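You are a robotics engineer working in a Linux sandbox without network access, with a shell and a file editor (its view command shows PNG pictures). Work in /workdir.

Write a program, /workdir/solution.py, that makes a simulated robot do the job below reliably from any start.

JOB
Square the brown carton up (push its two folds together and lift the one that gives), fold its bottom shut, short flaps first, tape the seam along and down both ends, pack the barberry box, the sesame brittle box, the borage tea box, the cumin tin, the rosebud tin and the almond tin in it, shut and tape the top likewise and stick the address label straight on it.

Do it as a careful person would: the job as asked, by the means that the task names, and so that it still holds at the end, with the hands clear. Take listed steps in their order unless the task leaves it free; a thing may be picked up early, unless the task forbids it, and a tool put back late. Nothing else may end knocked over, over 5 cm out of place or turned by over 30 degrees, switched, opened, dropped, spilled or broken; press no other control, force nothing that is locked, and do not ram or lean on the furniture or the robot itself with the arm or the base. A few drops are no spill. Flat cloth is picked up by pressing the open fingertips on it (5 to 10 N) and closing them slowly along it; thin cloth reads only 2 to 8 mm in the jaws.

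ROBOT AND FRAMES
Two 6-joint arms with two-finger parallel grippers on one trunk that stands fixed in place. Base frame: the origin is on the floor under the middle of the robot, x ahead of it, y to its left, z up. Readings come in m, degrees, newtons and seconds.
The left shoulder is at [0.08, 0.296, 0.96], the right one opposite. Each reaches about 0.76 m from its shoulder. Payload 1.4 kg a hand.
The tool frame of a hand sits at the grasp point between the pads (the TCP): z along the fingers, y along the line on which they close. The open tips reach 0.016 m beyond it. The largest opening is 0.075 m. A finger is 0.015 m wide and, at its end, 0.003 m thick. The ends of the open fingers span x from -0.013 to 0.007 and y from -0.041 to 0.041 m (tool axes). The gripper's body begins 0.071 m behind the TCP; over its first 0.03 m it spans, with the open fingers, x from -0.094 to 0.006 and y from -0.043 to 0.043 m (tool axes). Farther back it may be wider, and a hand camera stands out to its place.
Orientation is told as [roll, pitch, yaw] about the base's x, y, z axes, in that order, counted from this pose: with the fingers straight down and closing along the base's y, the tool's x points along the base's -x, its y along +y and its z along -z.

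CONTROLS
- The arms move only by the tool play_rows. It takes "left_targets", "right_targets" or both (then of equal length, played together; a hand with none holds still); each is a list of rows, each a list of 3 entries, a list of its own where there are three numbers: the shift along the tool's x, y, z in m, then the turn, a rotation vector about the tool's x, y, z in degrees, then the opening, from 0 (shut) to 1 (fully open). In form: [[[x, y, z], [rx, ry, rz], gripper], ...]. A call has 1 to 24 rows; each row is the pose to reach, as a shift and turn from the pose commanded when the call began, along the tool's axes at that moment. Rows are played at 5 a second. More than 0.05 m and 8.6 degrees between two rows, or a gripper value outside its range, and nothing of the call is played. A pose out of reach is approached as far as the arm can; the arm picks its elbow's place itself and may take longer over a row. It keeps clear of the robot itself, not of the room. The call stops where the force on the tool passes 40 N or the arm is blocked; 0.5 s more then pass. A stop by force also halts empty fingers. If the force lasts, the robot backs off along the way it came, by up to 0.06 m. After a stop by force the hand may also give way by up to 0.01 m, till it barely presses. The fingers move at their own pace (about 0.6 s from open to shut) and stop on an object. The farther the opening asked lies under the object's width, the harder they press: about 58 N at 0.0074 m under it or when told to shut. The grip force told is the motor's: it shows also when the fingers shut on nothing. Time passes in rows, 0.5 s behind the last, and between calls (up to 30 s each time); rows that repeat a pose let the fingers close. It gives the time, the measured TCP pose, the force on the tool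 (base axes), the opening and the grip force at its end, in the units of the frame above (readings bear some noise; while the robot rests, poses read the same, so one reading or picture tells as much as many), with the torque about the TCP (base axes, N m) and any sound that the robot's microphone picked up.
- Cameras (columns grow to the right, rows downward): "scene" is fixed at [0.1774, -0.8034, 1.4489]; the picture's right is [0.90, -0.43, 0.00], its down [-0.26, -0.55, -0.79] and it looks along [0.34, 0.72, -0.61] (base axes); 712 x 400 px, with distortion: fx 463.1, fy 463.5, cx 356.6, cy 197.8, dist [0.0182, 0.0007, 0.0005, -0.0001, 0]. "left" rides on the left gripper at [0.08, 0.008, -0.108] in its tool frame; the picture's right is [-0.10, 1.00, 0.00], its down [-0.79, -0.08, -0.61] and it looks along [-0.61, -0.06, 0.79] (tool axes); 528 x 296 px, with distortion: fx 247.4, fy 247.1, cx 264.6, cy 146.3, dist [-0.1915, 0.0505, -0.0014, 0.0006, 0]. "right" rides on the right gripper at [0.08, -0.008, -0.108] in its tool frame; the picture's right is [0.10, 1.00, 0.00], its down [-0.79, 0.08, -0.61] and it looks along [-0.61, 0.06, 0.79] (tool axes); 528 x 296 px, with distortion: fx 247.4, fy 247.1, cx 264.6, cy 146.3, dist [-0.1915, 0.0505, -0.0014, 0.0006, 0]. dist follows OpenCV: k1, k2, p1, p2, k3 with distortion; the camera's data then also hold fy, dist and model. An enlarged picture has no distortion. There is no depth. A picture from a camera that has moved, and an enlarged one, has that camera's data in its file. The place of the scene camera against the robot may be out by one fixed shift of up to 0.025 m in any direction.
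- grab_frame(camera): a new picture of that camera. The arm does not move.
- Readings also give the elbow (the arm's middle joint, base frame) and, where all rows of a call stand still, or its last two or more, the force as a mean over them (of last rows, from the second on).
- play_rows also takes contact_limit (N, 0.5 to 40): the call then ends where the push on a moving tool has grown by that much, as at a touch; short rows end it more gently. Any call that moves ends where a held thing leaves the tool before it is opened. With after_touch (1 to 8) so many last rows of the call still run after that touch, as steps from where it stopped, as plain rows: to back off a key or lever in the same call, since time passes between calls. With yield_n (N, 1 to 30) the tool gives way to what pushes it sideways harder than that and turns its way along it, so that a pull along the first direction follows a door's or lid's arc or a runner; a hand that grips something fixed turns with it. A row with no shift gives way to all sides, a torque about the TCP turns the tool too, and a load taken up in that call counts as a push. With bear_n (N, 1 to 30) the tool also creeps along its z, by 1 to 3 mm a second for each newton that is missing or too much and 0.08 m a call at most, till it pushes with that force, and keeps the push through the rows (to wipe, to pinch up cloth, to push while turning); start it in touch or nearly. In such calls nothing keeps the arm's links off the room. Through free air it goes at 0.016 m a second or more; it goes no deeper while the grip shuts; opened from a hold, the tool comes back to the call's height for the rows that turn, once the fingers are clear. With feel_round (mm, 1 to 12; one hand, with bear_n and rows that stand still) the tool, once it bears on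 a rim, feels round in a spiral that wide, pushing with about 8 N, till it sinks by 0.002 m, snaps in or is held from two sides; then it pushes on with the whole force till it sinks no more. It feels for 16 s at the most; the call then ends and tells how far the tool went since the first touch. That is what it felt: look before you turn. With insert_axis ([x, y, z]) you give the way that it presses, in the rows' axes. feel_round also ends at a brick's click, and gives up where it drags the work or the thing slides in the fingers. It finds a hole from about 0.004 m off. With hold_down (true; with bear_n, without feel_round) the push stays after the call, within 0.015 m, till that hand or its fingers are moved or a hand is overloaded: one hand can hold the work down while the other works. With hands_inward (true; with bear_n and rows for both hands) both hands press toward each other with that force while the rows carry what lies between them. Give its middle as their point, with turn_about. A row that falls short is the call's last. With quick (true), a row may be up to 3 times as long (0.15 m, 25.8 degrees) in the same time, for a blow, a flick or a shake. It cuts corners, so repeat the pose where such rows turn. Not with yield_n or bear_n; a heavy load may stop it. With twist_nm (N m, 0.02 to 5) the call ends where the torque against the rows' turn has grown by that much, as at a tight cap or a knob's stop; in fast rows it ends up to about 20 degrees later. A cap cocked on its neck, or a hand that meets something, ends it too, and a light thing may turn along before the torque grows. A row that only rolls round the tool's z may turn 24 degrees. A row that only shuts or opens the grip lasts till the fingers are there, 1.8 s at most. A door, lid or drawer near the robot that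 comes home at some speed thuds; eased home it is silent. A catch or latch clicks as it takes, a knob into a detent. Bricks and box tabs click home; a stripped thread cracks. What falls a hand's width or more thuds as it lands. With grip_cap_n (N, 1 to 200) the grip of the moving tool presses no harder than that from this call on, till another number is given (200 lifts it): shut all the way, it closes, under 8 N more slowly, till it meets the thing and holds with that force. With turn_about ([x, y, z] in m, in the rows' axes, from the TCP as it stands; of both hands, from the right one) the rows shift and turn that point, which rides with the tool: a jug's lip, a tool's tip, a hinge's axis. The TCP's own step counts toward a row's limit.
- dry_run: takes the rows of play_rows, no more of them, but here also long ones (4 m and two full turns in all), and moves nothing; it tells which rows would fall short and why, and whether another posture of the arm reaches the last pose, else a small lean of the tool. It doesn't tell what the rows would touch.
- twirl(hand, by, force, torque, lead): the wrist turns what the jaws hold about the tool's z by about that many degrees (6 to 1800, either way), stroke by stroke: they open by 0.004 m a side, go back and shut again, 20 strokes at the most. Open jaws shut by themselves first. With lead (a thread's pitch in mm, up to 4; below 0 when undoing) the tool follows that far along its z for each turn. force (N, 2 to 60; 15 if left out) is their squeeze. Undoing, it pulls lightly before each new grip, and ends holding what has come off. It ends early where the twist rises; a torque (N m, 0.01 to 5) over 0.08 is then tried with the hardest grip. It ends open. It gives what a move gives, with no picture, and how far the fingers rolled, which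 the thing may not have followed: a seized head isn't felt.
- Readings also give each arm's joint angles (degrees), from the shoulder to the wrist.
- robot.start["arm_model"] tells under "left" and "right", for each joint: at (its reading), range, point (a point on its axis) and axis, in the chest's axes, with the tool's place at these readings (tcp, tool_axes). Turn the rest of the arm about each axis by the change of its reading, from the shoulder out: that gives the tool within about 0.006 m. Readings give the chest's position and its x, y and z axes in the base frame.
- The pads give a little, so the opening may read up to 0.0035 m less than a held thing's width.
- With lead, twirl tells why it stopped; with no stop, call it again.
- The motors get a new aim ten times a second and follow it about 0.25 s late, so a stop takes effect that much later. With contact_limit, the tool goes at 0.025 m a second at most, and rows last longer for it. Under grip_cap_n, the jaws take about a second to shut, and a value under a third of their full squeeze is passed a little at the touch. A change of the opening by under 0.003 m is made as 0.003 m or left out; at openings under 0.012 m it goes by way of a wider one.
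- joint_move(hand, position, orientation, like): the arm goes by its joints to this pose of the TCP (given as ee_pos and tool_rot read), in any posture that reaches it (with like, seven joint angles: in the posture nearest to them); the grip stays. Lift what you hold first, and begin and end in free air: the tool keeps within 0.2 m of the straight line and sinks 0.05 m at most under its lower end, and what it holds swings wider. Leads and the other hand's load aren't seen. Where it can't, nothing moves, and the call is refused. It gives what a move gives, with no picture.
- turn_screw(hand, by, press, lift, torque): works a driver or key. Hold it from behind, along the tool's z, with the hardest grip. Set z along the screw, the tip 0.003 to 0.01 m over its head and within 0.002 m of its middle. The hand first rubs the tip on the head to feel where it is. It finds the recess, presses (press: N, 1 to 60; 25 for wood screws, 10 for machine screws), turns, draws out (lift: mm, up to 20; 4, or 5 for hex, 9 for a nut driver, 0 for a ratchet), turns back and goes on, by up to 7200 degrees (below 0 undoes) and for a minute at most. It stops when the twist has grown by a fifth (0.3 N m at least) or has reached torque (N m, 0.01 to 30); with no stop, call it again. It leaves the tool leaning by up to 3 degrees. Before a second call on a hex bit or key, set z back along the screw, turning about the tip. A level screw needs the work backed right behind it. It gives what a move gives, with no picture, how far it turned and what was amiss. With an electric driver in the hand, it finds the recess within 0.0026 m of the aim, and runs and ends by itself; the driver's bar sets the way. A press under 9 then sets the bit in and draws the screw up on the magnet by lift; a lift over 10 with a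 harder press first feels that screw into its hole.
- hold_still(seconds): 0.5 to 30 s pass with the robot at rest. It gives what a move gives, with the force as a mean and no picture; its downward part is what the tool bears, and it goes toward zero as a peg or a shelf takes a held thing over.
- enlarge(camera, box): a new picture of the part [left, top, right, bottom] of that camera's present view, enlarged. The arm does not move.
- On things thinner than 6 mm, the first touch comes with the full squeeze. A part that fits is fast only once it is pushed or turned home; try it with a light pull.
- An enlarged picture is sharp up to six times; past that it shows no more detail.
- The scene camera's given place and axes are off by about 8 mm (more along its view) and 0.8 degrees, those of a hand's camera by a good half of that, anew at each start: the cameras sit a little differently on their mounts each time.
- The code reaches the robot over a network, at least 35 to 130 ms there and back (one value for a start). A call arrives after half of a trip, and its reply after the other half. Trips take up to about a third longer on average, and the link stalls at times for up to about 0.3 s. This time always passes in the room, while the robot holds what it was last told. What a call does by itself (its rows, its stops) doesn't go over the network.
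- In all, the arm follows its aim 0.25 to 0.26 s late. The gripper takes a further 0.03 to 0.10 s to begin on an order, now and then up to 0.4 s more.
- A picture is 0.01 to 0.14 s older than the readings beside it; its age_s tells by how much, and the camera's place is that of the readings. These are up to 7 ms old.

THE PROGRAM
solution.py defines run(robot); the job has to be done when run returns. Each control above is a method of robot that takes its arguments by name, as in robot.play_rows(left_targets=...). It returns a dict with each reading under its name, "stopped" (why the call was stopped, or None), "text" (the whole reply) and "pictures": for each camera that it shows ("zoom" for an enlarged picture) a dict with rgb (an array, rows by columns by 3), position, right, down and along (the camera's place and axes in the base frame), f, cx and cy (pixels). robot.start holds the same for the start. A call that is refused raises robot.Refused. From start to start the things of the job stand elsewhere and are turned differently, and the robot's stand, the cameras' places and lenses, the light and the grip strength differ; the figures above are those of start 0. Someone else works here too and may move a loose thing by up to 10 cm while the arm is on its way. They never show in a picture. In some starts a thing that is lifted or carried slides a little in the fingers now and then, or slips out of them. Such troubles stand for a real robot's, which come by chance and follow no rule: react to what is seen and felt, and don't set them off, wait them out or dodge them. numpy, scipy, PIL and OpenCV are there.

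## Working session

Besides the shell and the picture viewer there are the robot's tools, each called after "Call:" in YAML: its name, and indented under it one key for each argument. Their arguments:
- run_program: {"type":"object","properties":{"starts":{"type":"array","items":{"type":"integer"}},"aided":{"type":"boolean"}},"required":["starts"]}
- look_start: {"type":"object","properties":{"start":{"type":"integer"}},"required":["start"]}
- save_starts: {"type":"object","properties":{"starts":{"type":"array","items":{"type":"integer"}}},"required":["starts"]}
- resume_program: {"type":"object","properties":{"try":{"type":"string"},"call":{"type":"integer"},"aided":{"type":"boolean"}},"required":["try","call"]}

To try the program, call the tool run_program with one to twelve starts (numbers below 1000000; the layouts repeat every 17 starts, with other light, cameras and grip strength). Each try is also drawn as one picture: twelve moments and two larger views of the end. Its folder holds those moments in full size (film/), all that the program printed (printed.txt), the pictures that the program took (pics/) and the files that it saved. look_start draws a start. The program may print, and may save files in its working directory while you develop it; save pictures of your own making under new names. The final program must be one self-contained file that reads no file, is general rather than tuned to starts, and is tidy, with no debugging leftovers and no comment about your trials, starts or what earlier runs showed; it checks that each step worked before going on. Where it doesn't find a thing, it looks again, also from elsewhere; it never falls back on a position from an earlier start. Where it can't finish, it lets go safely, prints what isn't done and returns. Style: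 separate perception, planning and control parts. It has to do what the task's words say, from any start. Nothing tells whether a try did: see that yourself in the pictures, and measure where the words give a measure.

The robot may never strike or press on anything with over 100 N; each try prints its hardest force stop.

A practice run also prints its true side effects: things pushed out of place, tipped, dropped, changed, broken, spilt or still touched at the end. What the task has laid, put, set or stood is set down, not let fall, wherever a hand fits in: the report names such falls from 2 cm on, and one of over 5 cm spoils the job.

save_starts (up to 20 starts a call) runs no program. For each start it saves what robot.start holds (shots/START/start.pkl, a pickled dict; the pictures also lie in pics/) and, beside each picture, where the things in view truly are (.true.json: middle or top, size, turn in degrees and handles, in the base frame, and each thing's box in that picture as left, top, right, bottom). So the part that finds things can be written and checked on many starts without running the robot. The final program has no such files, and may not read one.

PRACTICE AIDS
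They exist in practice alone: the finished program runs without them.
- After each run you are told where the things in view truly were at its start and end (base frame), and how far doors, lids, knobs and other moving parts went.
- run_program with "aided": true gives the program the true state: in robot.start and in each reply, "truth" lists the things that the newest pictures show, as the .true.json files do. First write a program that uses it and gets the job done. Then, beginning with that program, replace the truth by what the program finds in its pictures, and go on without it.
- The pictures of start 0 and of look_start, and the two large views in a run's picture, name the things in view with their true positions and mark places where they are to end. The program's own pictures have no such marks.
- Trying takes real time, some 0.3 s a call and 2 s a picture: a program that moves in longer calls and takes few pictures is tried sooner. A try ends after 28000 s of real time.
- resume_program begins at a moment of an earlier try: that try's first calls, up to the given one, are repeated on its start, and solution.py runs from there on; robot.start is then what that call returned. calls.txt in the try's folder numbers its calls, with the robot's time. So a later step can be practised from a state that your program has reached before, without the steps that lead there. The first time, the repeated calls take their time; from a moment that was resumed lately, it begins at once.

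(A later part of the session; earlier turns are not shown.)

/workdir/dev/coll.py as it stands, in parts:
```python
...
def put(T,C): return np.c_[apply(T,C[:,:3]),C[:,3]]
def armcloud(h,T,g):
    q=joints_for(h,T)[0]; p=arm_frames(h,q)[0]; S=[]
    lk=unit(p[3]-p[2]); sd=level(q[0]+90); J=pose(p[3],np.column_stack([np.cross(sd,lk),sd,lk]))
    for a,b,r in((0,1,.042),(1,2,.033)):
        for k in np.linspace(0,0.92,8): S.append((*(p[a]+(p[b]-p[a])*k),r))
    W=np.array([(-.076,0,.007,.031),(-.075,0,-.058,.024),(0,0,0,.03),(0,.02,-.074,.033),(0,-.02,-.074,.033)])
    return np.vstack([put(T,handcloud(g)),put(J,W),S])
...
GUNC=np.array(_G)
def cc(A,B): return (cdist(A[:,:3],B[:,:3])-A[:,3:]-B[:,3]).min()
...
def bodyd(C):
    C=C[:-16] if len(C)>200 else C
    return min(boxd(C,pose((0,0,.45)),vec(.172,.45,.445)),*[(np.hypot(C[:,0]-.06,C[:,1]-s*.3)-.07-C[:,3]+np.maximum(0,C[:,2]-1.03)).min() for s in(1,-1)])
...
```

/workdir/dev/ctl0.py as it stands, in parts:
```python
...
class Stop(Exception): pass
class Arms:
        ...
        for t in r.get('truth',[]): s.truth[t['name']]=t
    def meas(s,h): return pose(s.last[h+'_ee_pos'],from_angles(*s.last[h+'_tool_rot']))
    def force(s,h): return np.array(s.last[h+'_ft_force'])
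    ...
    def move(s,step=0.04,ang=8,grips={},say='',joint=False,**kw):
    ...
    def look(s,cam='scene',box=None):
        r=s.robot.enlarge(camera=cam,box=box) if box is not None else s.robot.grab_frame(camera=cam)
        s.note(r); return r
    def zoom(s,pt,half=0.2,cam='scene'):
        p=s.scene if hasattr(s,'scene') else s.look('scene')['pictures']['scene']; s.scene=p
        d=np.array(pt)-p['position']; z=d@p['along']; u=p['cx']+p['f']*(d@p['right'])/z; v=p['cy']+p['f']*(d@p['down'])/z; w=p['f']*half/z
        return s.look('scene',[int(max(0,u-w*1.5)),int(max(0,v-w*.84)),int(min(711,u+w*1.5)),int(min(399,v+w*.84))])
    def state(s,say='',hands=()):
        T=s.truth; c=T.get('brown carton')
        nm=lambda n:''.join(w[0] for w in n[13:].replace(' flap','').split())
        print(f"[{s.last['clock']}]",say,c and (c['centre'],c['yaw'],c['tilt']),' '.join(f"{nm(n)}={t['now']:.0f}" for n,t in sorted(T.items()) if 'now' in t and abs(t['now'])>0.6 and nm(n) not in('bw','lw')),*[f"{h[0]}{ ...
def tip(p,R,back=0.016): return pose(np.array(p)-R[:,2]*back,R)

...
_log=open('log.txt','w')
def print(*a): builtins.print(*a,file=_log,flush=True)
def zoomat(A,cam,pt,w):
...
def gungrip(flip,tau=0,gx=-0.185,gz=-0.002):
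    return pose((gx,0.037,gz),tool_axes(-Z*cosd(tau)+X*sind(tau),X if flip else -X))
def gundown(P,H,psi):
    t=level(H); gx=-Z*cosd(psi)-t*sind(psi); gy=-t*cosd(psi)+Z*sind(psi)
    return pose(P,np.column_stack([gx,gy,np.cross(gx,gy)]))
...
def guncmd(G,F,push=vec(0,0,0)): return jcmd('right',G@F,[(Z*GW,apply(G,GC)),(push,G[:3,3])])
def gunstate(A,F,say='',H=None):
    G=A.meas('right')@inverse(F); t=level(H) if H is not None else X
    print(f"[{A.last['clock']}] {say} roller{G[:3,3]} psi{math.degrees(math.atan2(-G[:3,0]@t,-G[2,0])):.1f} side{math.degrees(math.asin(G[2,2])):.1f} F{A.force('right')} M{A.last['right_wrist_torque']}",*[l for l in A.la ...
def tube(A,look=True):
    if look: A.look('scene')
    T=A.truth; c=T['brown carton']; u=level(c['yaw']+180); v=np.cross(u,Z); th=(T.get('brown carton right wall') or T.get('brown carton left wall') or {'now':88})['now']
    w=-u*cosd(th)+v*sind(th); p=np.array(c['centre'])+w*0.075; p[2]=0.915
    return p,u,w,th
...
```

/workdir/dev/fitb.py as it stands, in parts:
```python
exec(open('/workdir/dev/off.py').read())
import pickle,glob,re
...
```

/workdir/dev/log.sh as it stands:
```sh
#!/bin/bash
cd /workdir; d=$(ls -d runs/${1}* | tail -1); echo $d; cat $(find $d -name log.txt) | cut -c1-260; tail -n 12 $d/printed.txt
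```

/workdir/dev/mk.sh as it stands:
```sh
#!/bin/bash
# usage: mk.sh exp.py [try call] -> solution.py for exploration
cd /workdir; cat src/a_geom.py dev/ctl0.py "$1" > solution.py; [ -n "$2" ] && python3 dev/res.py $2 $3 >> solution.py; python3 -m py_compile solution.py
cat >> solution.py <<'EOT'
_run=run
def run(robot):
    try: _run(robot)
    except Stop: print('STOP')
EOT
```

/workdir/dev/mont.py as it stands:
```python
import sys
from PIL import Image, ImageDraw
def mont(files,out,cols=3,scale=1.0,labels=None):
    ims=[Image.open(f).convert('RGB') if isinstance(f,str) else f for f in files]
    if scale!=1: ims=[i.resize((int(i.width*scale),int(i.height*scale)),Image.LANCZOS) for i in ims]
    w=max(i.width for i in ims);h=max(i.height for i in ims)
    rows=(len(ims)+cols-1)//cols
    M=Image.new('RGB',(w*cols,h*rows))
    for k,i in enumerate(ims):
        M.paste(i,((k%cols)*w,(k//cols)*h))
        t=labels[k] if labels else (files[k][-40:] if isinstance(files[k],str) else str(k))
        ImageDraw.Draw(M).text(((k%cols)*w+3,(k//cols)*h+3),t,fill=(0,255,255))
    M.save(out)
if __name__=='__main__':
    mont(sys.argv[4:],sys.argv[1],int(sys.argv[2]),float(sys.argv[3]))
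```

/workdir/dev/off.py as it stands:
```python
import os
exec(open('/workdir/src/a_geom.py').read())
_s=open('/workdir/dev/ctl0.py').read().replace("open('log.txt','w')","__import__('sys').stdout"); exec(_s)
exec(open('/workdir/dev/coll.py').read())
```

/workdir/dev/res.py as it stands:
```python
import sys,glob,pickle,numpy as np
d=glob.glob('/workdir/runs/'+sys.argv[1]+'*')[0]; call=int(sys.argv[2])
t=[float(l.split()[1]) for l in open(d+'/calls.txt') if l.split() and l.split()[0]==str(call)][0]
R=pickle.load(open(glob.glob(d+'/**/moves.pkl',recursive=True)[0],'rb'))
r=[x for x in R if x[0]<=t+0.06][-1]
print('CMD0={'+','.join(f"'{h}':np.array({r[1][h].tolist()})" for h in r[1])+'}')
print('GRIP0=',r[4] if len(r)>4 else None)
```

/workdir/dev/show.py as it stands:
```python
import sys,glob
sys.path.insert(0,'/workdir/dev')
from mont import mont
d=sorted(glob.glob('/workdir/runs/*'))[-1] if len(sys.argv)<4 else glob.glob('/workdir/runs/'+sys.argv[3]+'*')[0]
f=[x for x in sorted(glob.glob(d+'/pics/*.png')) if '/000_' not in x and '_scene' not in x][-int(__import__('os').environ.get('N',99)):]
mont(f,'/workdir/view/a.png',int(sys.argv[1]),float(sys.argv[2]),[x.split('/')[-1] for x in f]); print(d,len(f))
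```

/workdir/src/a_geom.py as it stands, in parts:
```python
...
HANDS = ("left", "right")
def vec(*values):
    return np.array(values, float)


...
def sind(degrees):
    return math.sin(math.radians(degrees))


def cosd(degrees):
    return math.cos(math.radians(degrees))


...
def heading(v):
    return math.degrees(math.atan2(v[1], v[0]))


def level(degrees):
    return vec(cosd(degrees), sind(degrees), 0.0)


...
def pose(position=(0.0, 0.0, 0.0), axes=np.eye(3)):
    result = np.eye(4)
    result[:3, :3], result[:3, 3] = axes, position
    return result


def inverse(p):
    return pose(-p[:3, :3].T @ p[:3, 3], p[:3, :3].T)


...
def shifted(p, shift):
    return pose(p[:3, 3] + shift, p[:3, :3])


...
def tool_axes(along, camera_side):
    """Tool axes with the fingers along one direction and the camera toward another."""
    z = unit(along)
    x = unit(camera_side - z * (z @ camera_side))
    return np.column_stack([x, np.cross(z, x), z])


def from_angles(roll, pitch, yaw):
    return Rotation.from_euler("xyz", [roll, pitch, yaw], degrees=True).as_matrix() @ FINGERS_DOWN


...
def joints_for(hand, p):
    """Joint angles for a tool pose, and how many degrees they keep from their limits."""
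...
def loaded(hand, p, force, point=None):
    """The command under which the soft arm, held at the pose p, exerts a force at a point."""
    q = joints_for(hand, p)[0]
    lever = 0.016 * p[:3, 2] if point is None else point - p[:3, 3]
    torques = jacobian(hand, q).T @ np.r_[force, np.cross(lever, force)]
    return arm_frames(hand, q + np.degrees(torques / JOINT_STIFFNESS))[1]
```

View /workdir/view/a.png

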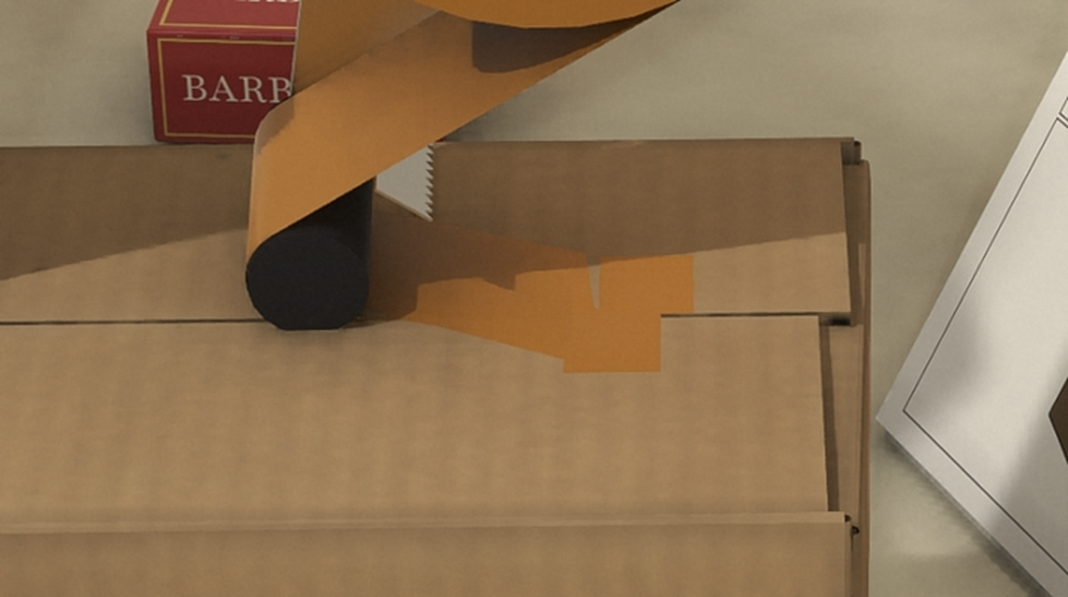

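```bash
cd /workdir; cat >> dev/ctl0.py <<'EOT'
def heard(A): return ' '.join(l for l in A.last['text'].split('\n') if l.startswith('heard'))
class Roll:
    def __init__(s,A,c,u,F): s.A=A; s.c=c; s.u=u; s.v=np.cross(u,Z); s.F=F; s.d=np.zeros(3)
    def where(s):
        G=s.A.meas('right')@inverse(s.F); e=G[:3,3]-s.c
        return vec(e@s.u,e@s.v,e[2]),math.degrees(math.atan2(-G[:3,0]@s.u,-G[2,0]))
    def go(s,du,z,psi,a=None,Fn=0,Ft=0,gain=0.6,left=None,step=0.005):
        """a: direction of the push, 0 = along +u, 90 = down, 180 = -u"""
        A=s.A; P=s.c+s.u*du+Z*z; n=0*Z if a is None else s.u*cosd(a)-Z*sind(a); t=np.cross(n,s.v)*-1
        s.d-=n*(s.d@n)
        kw={} if left is None else {'left':left}
        A.move(right=guncmd(gundown(P+s.d,heading(s.u),psi),s.F,n*Fn+t*Ft),step=step,ang=3,**kw)
        w,ps=s.where(); e=P-(s.c+s.u*w[0]+s.v*w[1]+Z*w[2]); e-=n*(e@n); s.d+=gain*e
        f=A.force('right')
        print(f"[{A.last['clock']}] {du*1000:.0f},{z*1000:.0f} a{a} -> {np.round(w*1000,1)} psi{ps:.0f} F{f@s.u:.1f},{f@s.v:.1f},{f[2]:.1f} d{s.d@s.u*1000:.0f},{s.d[2]*1000:.0f}",heard(A))
EOT
cat > dev/g5.py <<'EOT'
def run(robot):
    A=Arms(robot); h='right'; F=gungrip(True,20)
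    c,u,w,th=tube(A); v=np.cross(u,Z); R=Roll(A,c+u*0.0055-v*0.021-Z*0.0065,u,F)
    R.go(-0.135,-0.045,0); R.go(-0.135,-0.045,0); A.look('left')
    R.go(-0.122,-0.045,0,0,3)
    for z in(-0.035,-0.02,-0.008): R.go(-0.122,z,0,0,3,1)
    for a in (10,25,40,55,70,85): R.go(-0.104-0.018*cosd(a),-0.002+0.02*sind(a),0,a,np.interp(a,[0,40,90],[3,3.5,8]),0.5)
    A.zoom(c-u*0.1,0.07); A.look('left')
    for du in(-0.09,-0.07,-0.05,-0.03,-0.01): R.go(du,0.018,5,90,9,1.5)
    A.zoom(c-u*0.06,0.07); A.look('left')
EOT
dev/mk.sh dev/g5.py 039 191; python3 -c "
import numpy as np
u=np.array([0,1.,0]);Z=np.array([0,0,1.]);v=np.cross(u,Z)
for n in (u,-Z,-u): print(np.cross(n,v)*-1)"
```

```text
[-0. -0.  1.]
[-0.  1. -0.]
[-0. -0. -1.]
```

Call:
resume_program:
  try: "039_start13"
  call: 191
  aided: true

```text
start 13: the program ran to its end; ended at 257 s after 22 calls; force stops 1, the hardest at 45 N; side effects: pc carton back bottom is still touched; pc carton front bottom is still touched; pc gun is still touched; pc gun does not stay where it was left; picture: runs/042_start13/film.png
truly, at the start (base frame, m): brown carton middle [0.398, 0.084, 0.742], turned -90.0 degrees; barberry box middle [0.627, 0.404, 0.758], turned -34.0 degrees; brown carton inside top [0.353, 0.084, 0.818], turned -90.0 degrees; sesame brittle box middle [0.387, 0.292, 0.755], turned 38.0 degrees; borage tea box middle [0.587, 0.266, 0.76], turned -62.0 degrees; cumin tin middle [0.424, 0.397, 0.759], turned -56.0 degrees; rosebud tin middle [0.282, 0.316, 0.76], turned 137.0 degrees; almond tin middle [0.305, 0.409, 0.76], turned -60.0 degrees; address label middle [0.558, -0.449, 0.815], turned -81.0 degrees; brown carton back bottom flap middle [0.308, -0.065, 0.751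], turned to 0.0 degrees (shut 90.0, open 0.0); brown carton right bottom flap middle [0.311, -0.1, 0.744], turned to -0.0 degrees (shut 90.0, open 0.0); brown carton front bottom flap middle [0.309, 0.085, 0.742], turned to 0.0 degrees (shut 90.0, open 0.0); brown carton left bottom flap middle [0.313, 0.12, 0.748], turned to 0.0 degrees (shut 90.0, open 0.0); brown carton back wall middle [0.397, -0.066, 0.751], turned to 178.0 degrees (shut 90.0, open 0.0); brown carton right wall middle [0.396, -0.101, 0.744], turned to 2.0 degrees (shut 90.0, open 0.0); brown carton left wall middle [0.398, 0.119, 0.748], turned to 2.0 degrees (shut 90.0, open 0.0)
truly, at the end (base frame, m): brown carton middle [0.312, -0.026, 0.905], turned -31.0 degrees; barberry box middle [0.627, 0.404, 0.758], turned -34.0 degrees; brown carton inside top [0.328, 0.056, 0.935], turned -31.0 degrees; borage tea box middle [0.587, 0.266, 0.76], turned -62.0 degrees; rosebud tin middle [0.282, 0.316, 0.76], turned 137.0 degrees; almond tin middle [0.305, 0.409, 0.76], turned -60.0 degrees; address label middle [0.558, -0.449, 0.815], turned -81.0 degrees; brown carton left bottom flap middle [0.282, 0.083, 0.889], turned to 89.6 degrees (shut 90.0, open 0.0); brown carton back bottom flap middle [0.344, 0.095, 0.952], turned to 71.3 degrees (shut 90.0, open 0.0); red tape gun middle [0.473, -0.028, 1.077], turned -26.0 degrees; brown carton front bottom flap middle [0.303, 0.027, 0.943], turned to 86.3 degrees (shut 90.0, open 0.0); brown carton left wall middle [0.286, 0.08, 0.829], turned to 87.4 degrees (shut 90.0, open 0.0); brown carton back wall middle [0.399, 0.101, 0.905], turned to 92.6 degrees (shut 90.0, open 0.0); brown carton right wall middle [0.425, -0.004, 0.982], turned to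 87.4 degrees (shut 90.0, open 0.0); brown carton right bottom flap middle [0.376, 0.03, 0.99], turned to 89.3 degrees (shut 90.0, open 0.0); brown carton left top flap middle [0.335, 0.046, 0.768], turned to 2.0 degrees (shut 90.0, open 0.0)
truly, parts that move: brown carton back bottom flap turns from 90 (shut) to 0 (open) degrees: 0 at the start, 0 to 90.3 on the way, 71.3 at the end; brown carton right bottom flap turns from 90 (shut) to 0 (open) degrees: -0 at the start, -0 to 90 on the way, 89.3 at the end; brown carton front bottom flap turns from 90 (shut) to 0 (open) degrees: 0 at the start, 0 to 90.3 on the way, 86.3 at the end; brown carton left bottom flap turns from 90 (shut) to 0 (open) degrees: 0 at the start, 0 to 90 on the way, 89.6 at the end; brown carton back wall turns from 90 (shut) to 0 (open) degrees: 178 at the start, 92.6 to 178 on the way, 92.6 at the end; brown carton right wall turns from 90 (shut) to 0 (open) degrees: 2 at the start, 2 to 87.4 on the way, 87.4 at the end; brown carton left wall turns from 90 (shut) to 0 (open) degrees: 2 at the start, 2 to 87.4 on the way, 87.4 at the end; brown carton left top flap turns from 90 (shut) to 0 (open) degrees: -1.4 at the start, -1.4 to 2 on the way, 2 at the end
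```

```bash
cd /workdir; dev/log.sh | sed 's/stops so far.*//'; tail -1 $(ls -d runs/*|tail -1)/calls.txt; N=5 python3 dev/show.py 3 0.75
```

```text
runs/042_start13
[230.2] -135,-45 aNone -> [-130.5   -2.7  -51.9] psi-1 F-2.3,2.0,-3.7 d-3,4 
[231.2] -135,-45 aNone -> [-132.6   -2.4  -47.7] psi-1 F2.7,-3.4,-6.2 d-4,6 
[233.8] -122,-45 a0 -> [-122.8   -2.3  -45.9] psi-0 F-5.8,1.1,-3.7 d0,6 
[235.2] -122,-35 a0 -> [-123.1    1.7  -32.1] psi-0 F-4.1,0.5,-4.3 d0,5 
[236.4] -122,-20 a0 -> [-123.2    1.3  -20.9] psi-0 F-2.4,-0.8,-4.8 d-0,5 
[237.6] -122,-8 a0 -> [-123.     1.1   -8.3] psi-0 F-3.1,-0.8,-5.6 d-0,5 
[238.4] -122,1 a10 -> [-122.    -1.8    1.5] psi-0 F-0.5,-1.5,-5.7 d1,5 
[239.2] -120,6 a25 -> [-121.4   -3.2    2.2] psi-0 F1.5,-3.8,-8.0 d3,7 
[240.0] -118,11 a40 -> [-121.3   -3.4    2.3] psi1 F-2.8,-1.4,-4.5 d8,10 
[241.2] -114,14 a55 -> [-119.8   -4.8   -2.6] psi1 F0.8,-4.9,-7.9 d17,12 heard: rip
[242.4] -110,17 a70 -> [-119.    -8.8  -10.2] psi2 F-7.5,0.5,-2.7 d29,10 heard: rip
[243.8] -106,18 a85 -> [-119.   -11.2  -22. ] psi4 F-10.6,3.0,-2.1 d39,3 
[246.9] -90,18 a90 -> [-113.4  -13.7  -25.6] psi11 F-8.9,0.5,-3.0 d53,0 
[248.9] -70,18 a90 -> [-103.2  -10.3  -19.7] psi15 F-13.4,4.0,-1.4 d73,0 
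[251.1]  r [ 0.4983 -0.0456  1.0758] err[ 72.5 -50.7   2.4] 22.4d F[ 2.3  0.7 -1.9] w0.0218 stopped in row 8 (left hand): the force on the tool passed its limit a heard: rip, snap 
[251.1] -50,18 a90 -> [-97.6 -10.7 -17.2] psi19 F-1.7,1.7,-1.9 d102,0 heard: rip, snap
[257.4]  r [ 0.4501 -0.0114  1.1068] err[ 63.5 -44.1  34.3] 18.8d F[ 7.1 -4.8  0.6] w0.022  right hand out of reach, approached as far as the arm can: row 1 (row 1: the arm would meet the other arm; short by 0.005 m and 1.0 degrees) 
STOP
213 257.4 s play_rows
/workdir/runs/042_start13 4
```

View /workdir/view/a.png

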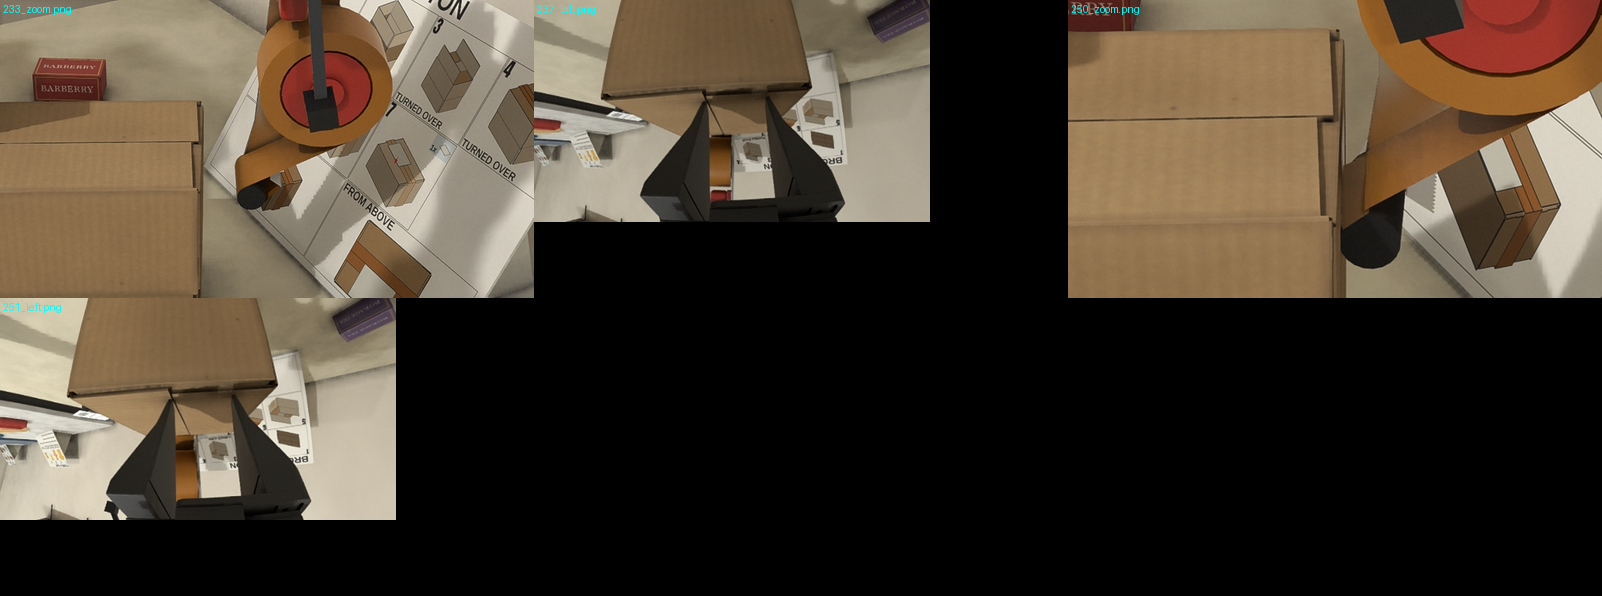

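```bash
cd /workdir; cat >> dev/ctl0.py <<'EOT'
CU,CZ,RU,RZ,ARC=0.104,-0.002,0.018,0.020,0.03
def prof(s):
    """s=0 start corner begin; returns du,z,a"""
    if s<=0: return -CU-RU,CZ+s,0
    if s<=ARC: a=90*s/ARC; return -CU-RU*cosd(a),CZ+RZ*sind(a),a
    if s<=ARC+2*CU: return s-ARC-CU,CZ+RZ,90
    du,z,a=prof(2*ARC+2*CU-s); return -du,z,180-a
def progress(du,z):
    if du>0: return 2*ARC+2*CU-progress(-du,z)
    if du>-CU and z>CZ-0.01: return ARC+du+CU
    if z<CZ: return z-CZ
    return ARC*math.degrees(math.atan2((z-CZ)/RZ,(-CU-du)/RU))/90
def follow(R,end,psi,Fn,Ft=3.0,left=None,n=40):
    A=R.A; lat=0
    for k in range(n):
        w,ps=R.where(); s=progress(w[0],w[2])
        if s>end-0.002: return Ft
        corner=min(abs(s-ARC/2),abs(s-1.5*ARC-2*CU))<ARC/2+0.012
        ds=0.005 if corner else 0.012
        du,z,a=prof(s+ds); a=prof(s+ds/2)[2]
        nn=R.u*cosd(a)-Z*sind(a); t=-np.cross(nn,R.v); lat-=0.4*w[1]; f=nn*Fn(a)+t*Ft
        kw={} if left is None else {'left':left(f)}
        A.move(right=guncmd(gundown(R.c+R.u*du+Z*z+R.v*lat,heading(R.u),psi(s+ds)),R.F,f),step=0.01,ang=4,**kw)
        if A.last['stopped']: raise Stop()
        w,ps=R.where(); s2=progress(w[0],w[2]); g=A.force('right')
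        print(f"s{s2*1000:.0f} a{a:.0f} Ft{Ft:.1f} {np.round(w*1000)} psi{ps:.0f} F{g@R.u:.0f},{g[2]:.0f}",heard(A))
        Ft=float(np.clip(Ft+np.clip((s+ds-s2)/ds,-2,1)*0.8,-2,9))
    raise Stop()
EOT
cat > dev/g5.py <<'EOT'
def run(robot):
    A=Arms(robot); h='right'; F=gungrip(True,20)
    c,u,w,th=tube(A); v=np.cross(u,Z); R=Roll(A,c+u*0.0055-v*0.019-Z*0.0065,u,F)
    L=A.cmd['left']; LM=A.meas('left')
    left=lambda f: L@inverse(LM)@loaded('left',LM,-u*(f@u)*0.7)
    R.go(-0.135,-0.045,0); R.go(-0.135,-0.045,0)
    R.go(-0.122,-0.045,0,0,5,left=left(u*5))
    follow(R,0.045,lambda s:0,lambda a:np.interp(a,[0,45,90],[5,4.5,9]),3.0,left)
    A.zoom(c-u*0.1,0.07)
    follow(R,0.12,lambda s:0,lambda a:10,2.0)
    A.zoom(c-u*0.06,0.07)
EOT
dev/mk.sh dev/g5.py 039 191
```

```text
(no output)
```

Call:
resume_program:
  try: "039_start13"
  call: 191
  aided: true

```text
start 13: the program ran to its end; ended at 251 s after 25 calls; force stops 0; side effects: pc carton back bottom is still touched; pc carton front bottom is still touched; pc gun is still touched; picture: runs/043_start13/film.png
truly, at the start (base frame, m): brown carton middle [0.398, 0.084, 0.742], turned -90.0 degrees; barberry box middle [0.627, 0.404, 0.758], turned -34.0 degrees; brown carton inside top [0.353, 0.084, 0.818], turned -90.0 degrees; sesame brittle box middle [0.387, 0.292, 0.755], turned 38.0 degrees; borage tea box middle [0.587, 0.266, 0.76], turned -62.0 degrees; cumin tin middle [0.424, 0.397, 0.759], turned -56.0 degrees; rosebud tin middle [0.282, 0.316, 0.76], turned 137.0 degrees; almond tin middle [0.305, 0.409, 0.76], turned -60.0 degrees; address label middle [0.558, -0.449, 0.815], turned -81.0 degrees; brown carton back bottom flap middle [0.308, -0.065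, 0.751], turned to 0.0 degrees (shut 90.0, open 0.0); brown carton right bottom flap middle [0.311, -0.1, 0.744], turned to -0.0 degrees (shut 90.0, open 0.0); brown carton front bottom flap middle [0.309, 0.085, 0.742], turned to 0.0 degrees (shut 90.0, open 0.0); brown carton left bottom flap middle [0.313, 0.12, 0.748], turned to 0.0 degrees (shut 90.0, open 0.0); brown carton back wall middle [0.397, -0.066, 0.751], turned to 178.0 degrees (shut 90.0, open 0.0); brown carton right wall middle [0.396, -0.101, 0.744], turned to 2.0 degrees (shut 90.0, open 0.0); brown carton left wall middle [0.398, 0.119, 0.748], turned to 2.0 degrees (shut 90.0, open 0.0)
truly, at the end (base frame, m): brown carton middle [0.401, -0.075, 0.866], turned -29.0 degrees; barberry box middle [0.627, 0.404, 0.758], turned -34.0 degrees; brown carton inside top [0.438, -0.008, 0.91], turned -29.0 degrees; sesame brittle box middle [0.387, 0.292, 0.755], turned 38.0 degrees; borage tea box middle [0.587, 0.266, 0.76], turned -62.0 degrees; cumin tin middle [0.424, 0.397, 0.759], turned -56.0 degrees; rosebud tin middle [0.282, 0.316, 0.76], turned 137.0 degrees; almond tin middle [0.305, 0.409, 0.76], turned -60.0 degrees; address label middle [0.558, -0.449, 0.815], turned -81.0 degrees; brown carton left bottom flap middle [0.376, 0.025, 0.913], turned to 90.1 degrees (shut 90.0, open 0.0); brown carton left wall middle [0.343, 0.045, 0.866], turned to 87.4 degrees (shut 90.0, open 0.0); red tape gun middle [0.481, -0.046, 1.048], turned 157.0 degrees; brown carton back bottom flap middle [0.463, 0.023, 0.916], turned to 90.3 degrees (shut 90.0, open 0.0); brown carton front bottom flap middle [0.42, -0.042, 0.916], turned to 90.4 degrees (shut 90.0, open 0.0); brown carton back wall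 middle [0.481, 0.056, 0.866], turned to 92.6 degrees (shut 90.0, open 0.0); brown carton left top flap middle [0.343, 0.046, 0.781], turned to -1.3 degrees (shut 90.0, open 0.0)
truly, parts that move: brown carton back bottom flap turns from 90 (shut) to 0 (open) degrees: 0 at the start, 0 to 90.3 on the way, 90.3 at the end; brown carton right bottom flap turns from 90 (shut) to 0 (open) degrees: -0 at the start, -0 to 90.3 on the way, 90.3 at the end; brown carton front bottom flap turns from 90 (shut) to 0 (open) degrees: 0 at the start, 0 to 90.4 on the way, 90.4 at the end; brown carton left bottom flap turns from 90 (shut) to 0 (open) degrees: 0 at the start, 0 to 90.1 on the way, 90.1 at the end; brown carton back wall turns from 90 (shut) to 0 (open) degrees: 178 at the start, 92.6 to 178 on the way, 92.6 at the end; brown carton right wall turns from 90 (shut) to 0 (open) degrees: 2 at the start, 2 to 87.4 on the way, 87.4 at the end; brown carton left wall turns from 90 (shut) to 0 (open) degrees: 2 at the start, 2 to 87.4 on the way, 87.4 at the end; brown carton left top flap turns from 90 (shut) to 0 (open) degrees: -1.4 at the start, -1.4 to -1.3 on the way, -1.3 at the end
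```

```bash
cd /workdir; dev/log.sh | sed 's/stops so far.*//'; tail -1 $(ls -d runs/*|tail -1)/calls.txt; N=2 python3 dev/show.py 2 0.75
```

```text
runs/043_start13
[230.2] -135,-45 aNone -> [-131.6   -3.   -51.8] psi-1 F-4.7,3.3,-2.8 d-2,4 
[231.0] -135,-45 aNone -> [-133.2   -1.8  -47. ] psi-0 F0.0,-1.8,-5.5 d-3,5 
[234.2] -122,-45 a0 -> [-120.9   -4.2  -46.7] psi-1 F-7.1,0.6,-3.3 d0,6 
s-30 a0 Ft3.0 [-122.    2.  -32.] psi-0 F2,-7 heard: rip
s-16 a0 Ft2.8 [-122.    2.  -18.] psi-0 F-4,-6 
s0 a0 Ft2.7 [-122.    2.   -2.] psi0 F-3,-6 heard: rip
s10 a8 Ft2.4 [-120.   -0.    8.] psi0 F-11,-1 
s9 a37 Ft1.7 [-120.   -2.    7.] psi0 F-4,-5 
s13 a35 Ft2.5 [-119.   -1.   11.] psi0 F-3,-3 heard: rip
s17 a45 Ft2.7 [-115.    0.   14.] psi-0 F-6,-1 
s19 a60 Ft2.7 [-114.   -2.   14.] psi0 F-8,2 
s21 a64 Ft3.3 [-112.   -2.   15.] psi-0 F-3,-0 
s22 a71 Ft3.7 [-111.   -3.   15.] psi-0 F-8,4 
s23 a72 Ft4.5 [-110.   -2.   15.] psi-0 F-6,1 
s23 a75 Ft5.1 [-109.   -3.   15.] psi-0 F-2,0 
s25 a78 Ft5.7 [-109.   -2.   16.] psi-0 F-13,7 
s26 a81 Ft6.4 [-107.   -3.   15.] psi-0 F-5,3 
s26 a86 Ft6.9 [-107.   -3.   14.] psi-0 F-7,5 
s27 a87 Ft7.7 [-106.   -3.   14.] psi-0 F-9,7 
s31 a88 Ft8.4 [-103.   -1.   15.] psi-1 F-6,7 
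s139 a90 Ft8.5 [ 5. -0. 22.] psi-14 F4,3 heard: rip
216 250.6 s enlarge
/workdir/runs/043_start13 2
```

View /workdir/view/a.png

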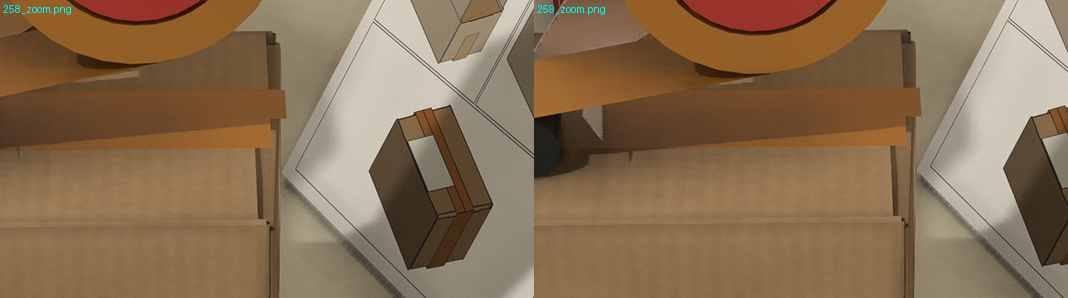

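```bash
cd /workdir
cat >> dev/ctl0.py <<'EOT'
def anchor(c,u,du,dv,lam,hd,cam):
    d=level(heading(u)+hd)
    return tip(c+u*du+np.cross(u,Z)*dv+Z*0.006,tool_axes(-Z*cosd(lam)-d*sind(lam),level(heading(u)+cam)))
EOT
cat > /tmp/s.py <<'EOT'
exec(open('/workdir/dev/off.py').read())
import itertools
for zc in(0.915,0.84):
  c=vec(0.438,-0.009,zc); u=level(151); F=gungrip(True,20); v=np.cross(u,Z)
  path=[(-0.02,.018,0),(0.03,.018,10),(0.07,.018,30),(0.1,.018,50),(0.122,-0.002,55),(0.122,-.045,55),(0.135,-.05,20)]
  CS=[]
  for du,z,psi in path:
    G=gundown(c+u*du+Z*z,151,psi); C=armcloud('right',G@F,0.3); CS.append(np.vstack([C,put(G,GUNC)])); print(round(joints_for('right',G@F)[1]),round(1000*bodyd(C)),round(1000*bodyd(put(G,GUNC))),end=' | ')
  print()
  res=[]
  for du,lam,hd,cam in itertools.product((-0.06,-0.03,0,0.04),(35,45,55),(-30,-50,-70,-90),(0,180,-60)):
    if cam==-60 and hd>-50: continue
    T=anchor(c,u,du,0.055,lam,hd,cam); m=joints_for('left',T)[1]
    if m<6: continue
    C=armcloud('left',T,0)
    if C[:-16][C[:-16,3]==0][:,2].min()<zc: continue
    res.append((round(1000*min(cc(C,x) for x in CS)),du,lam,hd,cam,round(m)))
  for d in(-0.06,-0.03,0,0.04): print(sorted([r for r in res if r[1]==d],reverse=True)[:4])
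EOT
python3 /tmp/s.py
```

```text
Traceback (most recent call last):
  File "/tmp/s.py", line 8, in <module>
    G=gundown(c+u*du+Z*z,151,psi); C=armcloud('right',G@F,0.3); CS.append(np.vstack([C,put(G,GUNC)])); print(round(joints_for('right',G@F)[1]),round(1000*bodyd(C)),round(1000*bodyd(put(G,GUNC))),end=' | ')
                                                                                                       ~~~~~^^^^^^^^^^^^^^^^^^^^^^^^^^^^^^^^^^^^^^^^^^^^^^^^^^^^^^^^^^^^^^^^^^^^^^^^^^^^^^^^^^^^^^^^^^^^^^^^^
TypeError: print() got an unexpected keyword argument 'end'
```

```bash
cd /workdir; sed -i 's/^def print(\*a): builtins.print(\*a,file=_log,flush=True)/def print(*a,**k): builtins.print(*a,file=_log,flush=True,**k)/' dev/ctl0.py; python3 /tmp/s.py
```

```text
51 289 267 | 67 242 224 | 61 189 189 | 53 144 148 | 47 112 112 | 44 69 82 | 51 116 129 | 
[(35, -0.06, 55, -50, 0, 42), (33, -0.06, 45, -50, 0, 36), (27, -0.06, 55, -70, -60, 7), (24, -0.06, 35, -50, 0, 8)]
[(27, -0.03, 55, -50, 0, 41), (27, -0.03, 55, -70, 0, 12), (27, -0.03, 45, -50, 0, 46), (26, -0.03, 55, -70, -60, 25)]
[(28, 0, 55, -50, 0, 41), (27, 0, 55, -70, 0, 25), (27, 0, 45, -50, 0, 49), (27, 0, 45, -70, 0, 19)]
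[(25, 0.04, 55, -70, 0, 31), (25, 0.04, 45, -50, 0, 50), (25, 0.04, 45, -70, 0, 26), (25, 0.04, 35, -70, 0, 22)]
51 253 264 | 58 196 220 | 46 130 161 | 41 74 101 | 41 38 65 | 36 0 40 | 38 64 106 | 
[(35, -0.06, 55, -50, 0, 42), (33, -0.06, 45, -50, 0, 51), (27, -0.06, 55, -70, -60, 27), (24, -0.06, 35, -50, 0, 31)]
[(28, -0.03, 45, -70, 0, 21), (28, -0.03, 35, -70, 0, 11), (27, -0.03, 55, -50, 0, 41), (27, -0.03, 55, -70, 0, 28)]
[(28, 0, 55, -50, 0, 41), (27, 0, 55, -70, 0, 33), (27, 0, 45, -50, 0, 50), (27, 0, 45, -70, 0, 34)]
[(25, 0.04, 55, -70, 0, 33), (25, 0.04, 45, -50, 0, 50), (25, 0.04, 45, -70, 0, 41), (25, 0.04, 45, -90, 0, 7)]
```

```bash
cd /workdir; cat > dev/g5.py <<'EOT'
def run(robot):
    A=Arms(robot); h='right'; F=gungrip(True,20)
    c,u,w,th=tube(A); v=np.cross(u,Z); R=Roll(A,c+u*0.0055-v*0.019-Z*0.0065,u,F)
    R.go(0.0,0.018,0,90,10,0)
    LM=A.meas('left'); A.move(left=[LM,shifted(LM,Z*0.05)],step=0.01); A.look(); A.state('left off')
    T=anchor(c,u,0,0.055,45,-50,0)
    A.move(left=[shifted(LM,Z*0.06+v*0.08),shifted(T,Z*0.04+v*0.02),T],grips={'left':0}); A.move(left=loaded('left',T,-Z*14)); A.look(); A.state('anchored',['left'])
    for du,psi in((0.02,10),(0.04,20),(0.06,32),(0.075,44),(0.09,55),(0.1,56)): R.go(du,0.018,psi,90,8,0)
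    A.zoom(c+u*0.08,0.1)
    R.go(0.104,0.018,56,90,2,0)
    R.go(0.115,0.02,56); R.go(0.124,0.012,56); R.go(0.124,-0.005,56)
    left=loaded('left',T,-Z*14+u*3)
    R.go(0.122,-0.008,56,180,5,left=left)
    for z in(-0.02,-0.035,-0.047): R.go(0.122,z,56,180,5)
    A.zoom(c+u*0.1,0.1); A.state()
    for psi in(45,35,25,15): R.go(0.122,-0.047,psi,180,5)
    A.zoom(c+u*0.1,0.1); A.state()
EOT
dev/mk.sh dev/g5.py 043 216
```

```text
(no output)
```

Call:
resume_program:
  try: "043_start13"
  call: 216
  aided: true

```text
start 13: the program ran to its end; ended at 303 s after 29 calls; force stops 0; side effects: pc gun is still touched; pc gun does not stay where it was left; picture: runs/044_start13/film.png
truly, at the start (base frame, m): brown carton middle [0.398, 0.084, 0.742], turned -90.0 degrees; barberry box middle [0.627, 0.404, 0.758], turned -34.0 degrees; brown carton inside top [0.353, 0.084, 0.818], turned -90.0 degrees; sesame brittle box middle [0.387, 0.292, 0.755], turned 38.0 degrees; borage tea box middle [0.587, 0.266, 0.76], turned -62.0 degrees; cumin tin middle [0.424, 0.397, 0.759], turned -56.0 degrees; rosebud tin middle [0.282, 0.316, 0.76], turned 137.0 degrees; almond tin middle [0.305, 0.409, 0.76], turned -60.0 degrees; address label middle [0.558, -0.449, 0.815], turned -81.0 degrees; brown carton back bottom flap middle [0.308, -0.065, 0.751], turned to 0.0 degrees (shut 90.0, open 0.0); brown carton right bottom flap middle [0.311, -0.1, 0.744], turned to -0.0 degrees (shut 90.0, open 0.0); brown carton front bottom flap middle [0.309, 0.085, 0.742], turned to 0.0 degrees (shut 90.0, open 0.0); brown carton left bottom flap middle [0.313, 0.12, 0.748], turned to 0.0 degrees (shut 90.0, open 0.0); brown carton back wall middle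 [0.397, -0.066, 0.751], turned to 178.0 degrees (shut 90.0, open 0.0); brown carton right wall middle [0.396, -0.101, 0.744], turned to 2.0 degrees (shut 90.0, open 0.0); brown carton left wall middle [0.398, 0.119, 0.748], turned to 2.0 degrees (shut 90.0, open 0.0)
truly, at the end (base frame, m): brown carton middle [0.407, -0.079, 0.866], turned -27.0 degrees; barberry box middle [0.627, 0.404, 0.758], turned -34.0 degrees; brown carton inside top [0.442, -0.011, 0.911], turned -27.0 degrees; sesame brittle box middle [0.387, 0.292, 0.755], turned 38.0 degrees; borage tea box middle [0.587, 0.266, 0.76], turned -62.0 degrees; rosebud tin middle [0.282, 0.316, 0.76], turned 137.0 degrees; almond tin middle [0.305, 0.409, 0.76], turned -60.0 degrees; address label middle [0.558, -0.449, 0.815], turned -81.0 degrees; brown carton back bottom flap middle [0.466, 0.02, 0.917], turned to 90.3 degrees (shut 90.0, open 0.0); red tape gun middle [0.284, -0.01, 1.035], turned 7.0 degrees; brown carton back wall middle [0.483, 0.054, 0.866], turned to 92.6 degrees (shut 90.0, open 0.0); brown carton left bottom flap middle [0.379, 0.02, 0.913], turned to 90.0 degrees (shut 90.0, open 0.0); brown carton front bottom flap middle [0.424, -0.045, 0.917], turned to 90.3 degrees (shut 90.0, open 0.0); brown carton right bottom flap middle [0.511, -0.045, 0.913], turned to 90.0 degrees (shut 90.0, open 0.0); brown carton left wall middle [0.346, 0.039, 0.866], turned to 87.4 degrees (shut 90.0, open 0.0); brown carton back top flap middle [0.483, 0.053, 0.778], turned to 0.9 degrees (shut 90.0, open 0.0)
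truly, parts that move: brown carton back bottom flap turns from 90 (shut) to 0 (open) degrees: 0 at the start, 0 to 90.3 on the way, 90.3 at the end; brown carton right bottom flap turns from 90 (shut) to 0 (open) degrees: -0 at the start, -0 to 90.3 on the way, 90 at the end; brown carton front bottom flap turns from 90 (shut) to 0 (open) degrees: 0 at the start, 0 to 90.4 on the way, 90.3 at the end; brown carton left bottom flap turns from 90 (shut) to 0 (open) degrees: 0 at the start, 0 to 90.1 on the way, 90 at the end; brown carton back wall turns from 90 (shut) to 0 (open) degrees: 178 at the start, 92.6 to 178 on the way, 92.6 at the end; brown carton right wall turns from 90 (shut) to 0 (open) degrees: 2 at the start, 2 to 87.4 on the way, 87.4 at the end; brown carton left wall turns from 90 (shut) to 0 (open) degrees: 2 at the start, 2 to 87.4 on the way, 87.4 at the end; brown carton left top flap turns from 90 (shut) to 0 (open) degrees: -1.4 at the start, -1.4 to -1.3 on the way, -1.3 at the end
```

```bash
cd /workdir; dev/log.sh | sed 's/stops so far.*//'; tail -1 $(ls -d runs/*|tail -1)/calls.txt; N=3 python3 dev/show.py 3 0.7
```

```text
runs/044_start13
[253.2] 0,18 a90 -> [27.  -4.4 17.8] psi-5 F0.9,0.8,8.6 d-16,-0 heard: rip
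[256.4] left off ([0.404, -0.07, 0.866], -29.0, 90) bb=90 bt=-7 fb=90 lb=90 lt=-1 rb=90
[260.6] anchored ([0.402, -0.074, 0.866], -29.0, 90) bb=90 bt=-7 fb=90 lb=90 lt=-1 rb=90 l[0.4547 0.0651 0.9258] F[ 1.6  2.2 20.7]
[263.1] 20,18 a90 -> [11.2  3.3 16. ] psi9 F1.4,-1.4,3.6 d-11,-0 heard: rip
[266.3] 40,18 a90 -> [23.8  0.9 14.2] psi21 F-1.9,2.7,5.1 d-1,-0 heard: rip
[269.7] 60,18 a90 -> [53.9 -2.2 14.3] psi33 F-0.3,3.0,5.7 d2,0 heard: rip, rip
[272.7] 75,18 a90 -> [73.1 -3.4 14.9] psi45 F-1.0,1.0,6.0 d4,0 heard: rip
[275.3] 90,18 a90 -> [87.6 -2.9 15.5] psi56 F-1.2,-0.1,4.7 d5,0 heard: rip
[276.6] 100,18 a90 -> [96.4 -3.5 15.5] psi58 F-2.0,-0.9,4.9 d7,0 
[279.0] 104,18 a90 -> [109.    0.9   8.7] psi56 F0.6,0.0,-3.0 d4,0 
[280.2] 115,20 aNone -> [120.    6.1  14.6] psi56 F-2.8,-4.7,-4.7 d1,3 
[281.2] 124,12 aNone -> [125.7   4.1  15.1] psi56 F-0.5,0.1,-3.5 d0,1 
[282.6] 124,-5 aNone -> [125.5   1.9  -4.1] psi56 F-0.2,2.4,-2.0 d-1,1 
[284.6] 122,-8 a180 -> [109.   -7.6  -0.8] psi58 F6.7,3.9,-2.8 d-0,-3 
[286.1] 122,-20 a180 -> [108.3  -0.3  -0.9] psi59 F6.0,-2.2,2.3 d0,-15 
[287.9] 122,-35 a180 -> [108.1  11.3  -2.3] psi61 F7.3,-1.2,6.3 d0,-35 heard: rip
[289.9] 122,-47 a180 -> [109.5  20.5  -4.9] psi64 F10.9,-0.1,11.2 d0,-60 
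[289.9]  ([0.401, -0.076, 0.866], -29.0, 90) bb=90 bt=-7 fb=90 lb=90 lt=-1 rb=90
[292.0] 122,-47 a180 -> [108.   38.8  -0.8] psi54 F10.4,-0.0,12.7 d0,-88 
[294.2] 122,-47 a180 -> [104.   49.6   8.7] psi44 F8.5,0.1,14.4 d0,-121 
[297.2]  r [0.266  0.0288 1.0871] err[-10.9  40.2 132. ] 28.6d F[-0.2  0.5 -0.8] w0.0218 stopped in row 9 (right hand): the arm was blocked; the commanded pose heard: rip 
[297.2] 122,-47 a180 -> [106.1  64.8  27.4] psi35 F0.4,0.3,-0.8 d0,-166 heard: rip
[303.1]  r [ 0.2665 -0.0017  1.0691] err[-16.8  24.   87. ] 19.1d F[ 0.   0.7 -1.8] w0.0218 stopped in row 24 (right hand): the arm was blocked; the commanded pos 
[303.1] 122,-47 a180 -> [115.9  46.5   6.9] psi26 F0.3,0.6,-1.8 d0,-198 
[303.1]  ([0.406, -0.079, 0.866], -28.0, 90) bb=90 bt=-7 fb=90 lb=90 lt=-1 rb=90
245 303.2 s enlarge
/workdir/runs/044_start13 3
```

View /workdir/view/a.png

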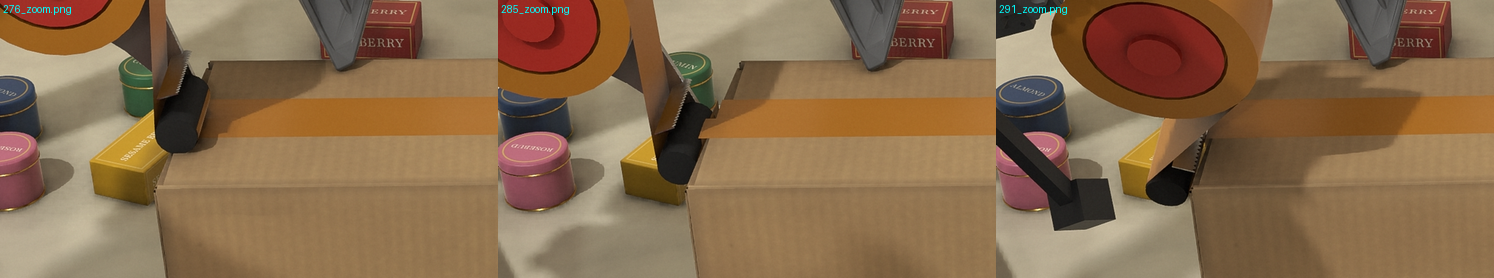

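```bash
cd /workdir; ls runs/044_start13/film; python3 dev/mont.py view/a.png 2 0.9 runs/044_start13/film/07* runs/044_start13/film/09*; cat > /tmp/s.py <<'EOT'
exec(open('/workdir/dev/off.py').read())
R=pickle.load(open(__import__('glob').glob('/workdir/runs/044*/**/moves.pkl',recursive=True)[0],'rb'))
F=gungrip(True,20)
for t,cmd,r,bad,g in R[-11:]:
    M={h:pose(r[h+'_ee_pos'],from_angles(*r[h+'_tool_rot'])) for h in HANDS}
    L=armcloud('left',M['left'],0); C=armcloud('right',M['right'],0.3); G=put(M['right']@inverse(F),GUNC)
    D=cdist(G[:,:3],L[:,:3])-G[:,3:]-L[:,3]; i,j=np.unravel_index(D.argmin(),D.shape)
    print(t,round(1000*cc(C,L)),round(1000*cc(G,L)),GUNC[i],len(L)-j,round(1000*bodyd(C)),r['right_joint angles'],r['right_wrist_torque'],r['left_ft_force'])
EOT
python3 /tmp/s.py
```

```text
00_228s.png
01_240s.png
02_240s.png
03_251s.png
04_257s.png
05_261s.png
06_261s.png
07_275s.png
08_277s.png
09_292s.png
10_292s.png
11_303s.png
280.2 94 67 [-0.285  0.037  0.     0.017] 11 122 [88.0, -1.2, 0.0, 125.6, -18.5, 132.7, -46.5] [0.1, 0.3, 0.07] [1.0, 2.9, 20.6]
281.2 96 69 [-0.285  0.037  0.     0.017] 11 121 [89.2, -1.1, 0.0, 125.9, -19.2, 133.9, -46.5] [0.11, 0.29, 0.01] [0.5, 3.4, 20.2]
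282.6 98 71 [-0.285  0.037  0.     0.017] 11 101 [89.4, 0.2, 0.0, 129.4, -24.0, 134.1, -46.5] [0.02, 0.24, 0.05] [1.6, 3.5, 20.3]
284.6 99 74 [-0.285  0.037  0.     0.017] 11 103 [88.7, 0.3, 0.0, 130.2, -24.5, 135.8, -48.5] [0.28, 0.58, -0.22] [1.4, 1.9, 18.6]
286.1 97 72 [-0.285  0.037  0.     0.017] 11 98 [88.8, 1.8, 0.0, 131.2, -29.2, 135.9, -50.5] [-0.17, 0.46, -0.29] [1.7, 2.6, 18.1]
287.9 94 70 [-0.285  0.037  0.     0.017] 12 87 [89.2, 4.7, 0.0, 133.5, -38.9, 136.3, -54.3] [-0.45, 0.0, -0.31] [1.1, 2.7, 18.9]
289.9 97 67 [-0.0592  0.0332 -0.03    0.    ] 22 74 [90.2, 8.2, 0.0, 136.7, -49.8, 135.9, -59.7] [-1.04, -0.62, -0.45] [1.4, 1.2, 17.6]
292.0 114 55 [-0.0679  0.022  -0.03    0.    ] 22 83 [84.6, -0.5, 0.0, 140.8, -49.3, 126.2, -52.1] [-1.08, -0.64, -0.29] [0.6, 3.2, 18.3]
294.2 132 49 [-0.0567 -0.0075 -0.03    0.    ] 22 89 [77.4, -9.4, 0.0, 147.4, -54.2, 117.4, -42.6] [-0.84, -0.52, -0.27] [0.7, 3.1, 21.0]
297.2 153 36 [-0.0189 -0.0105 -0.03    0.    ] 22 83 [67.1, -15.7, 0.0, 156.1, -65.5, 104.0, -30.6] [0.27, 0.15, 0.01] [0.4, 0.3, 0.9]
303.1 167 60 [-0.0189 -0.0105 -0.03    0.    ] 22 34 [59.2, -20.5, 0.0, 164.4, -69.4, 93.1, -21.3] [0.17, 0.18, 0.09] [0.2, 0.7, 0.4]
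```

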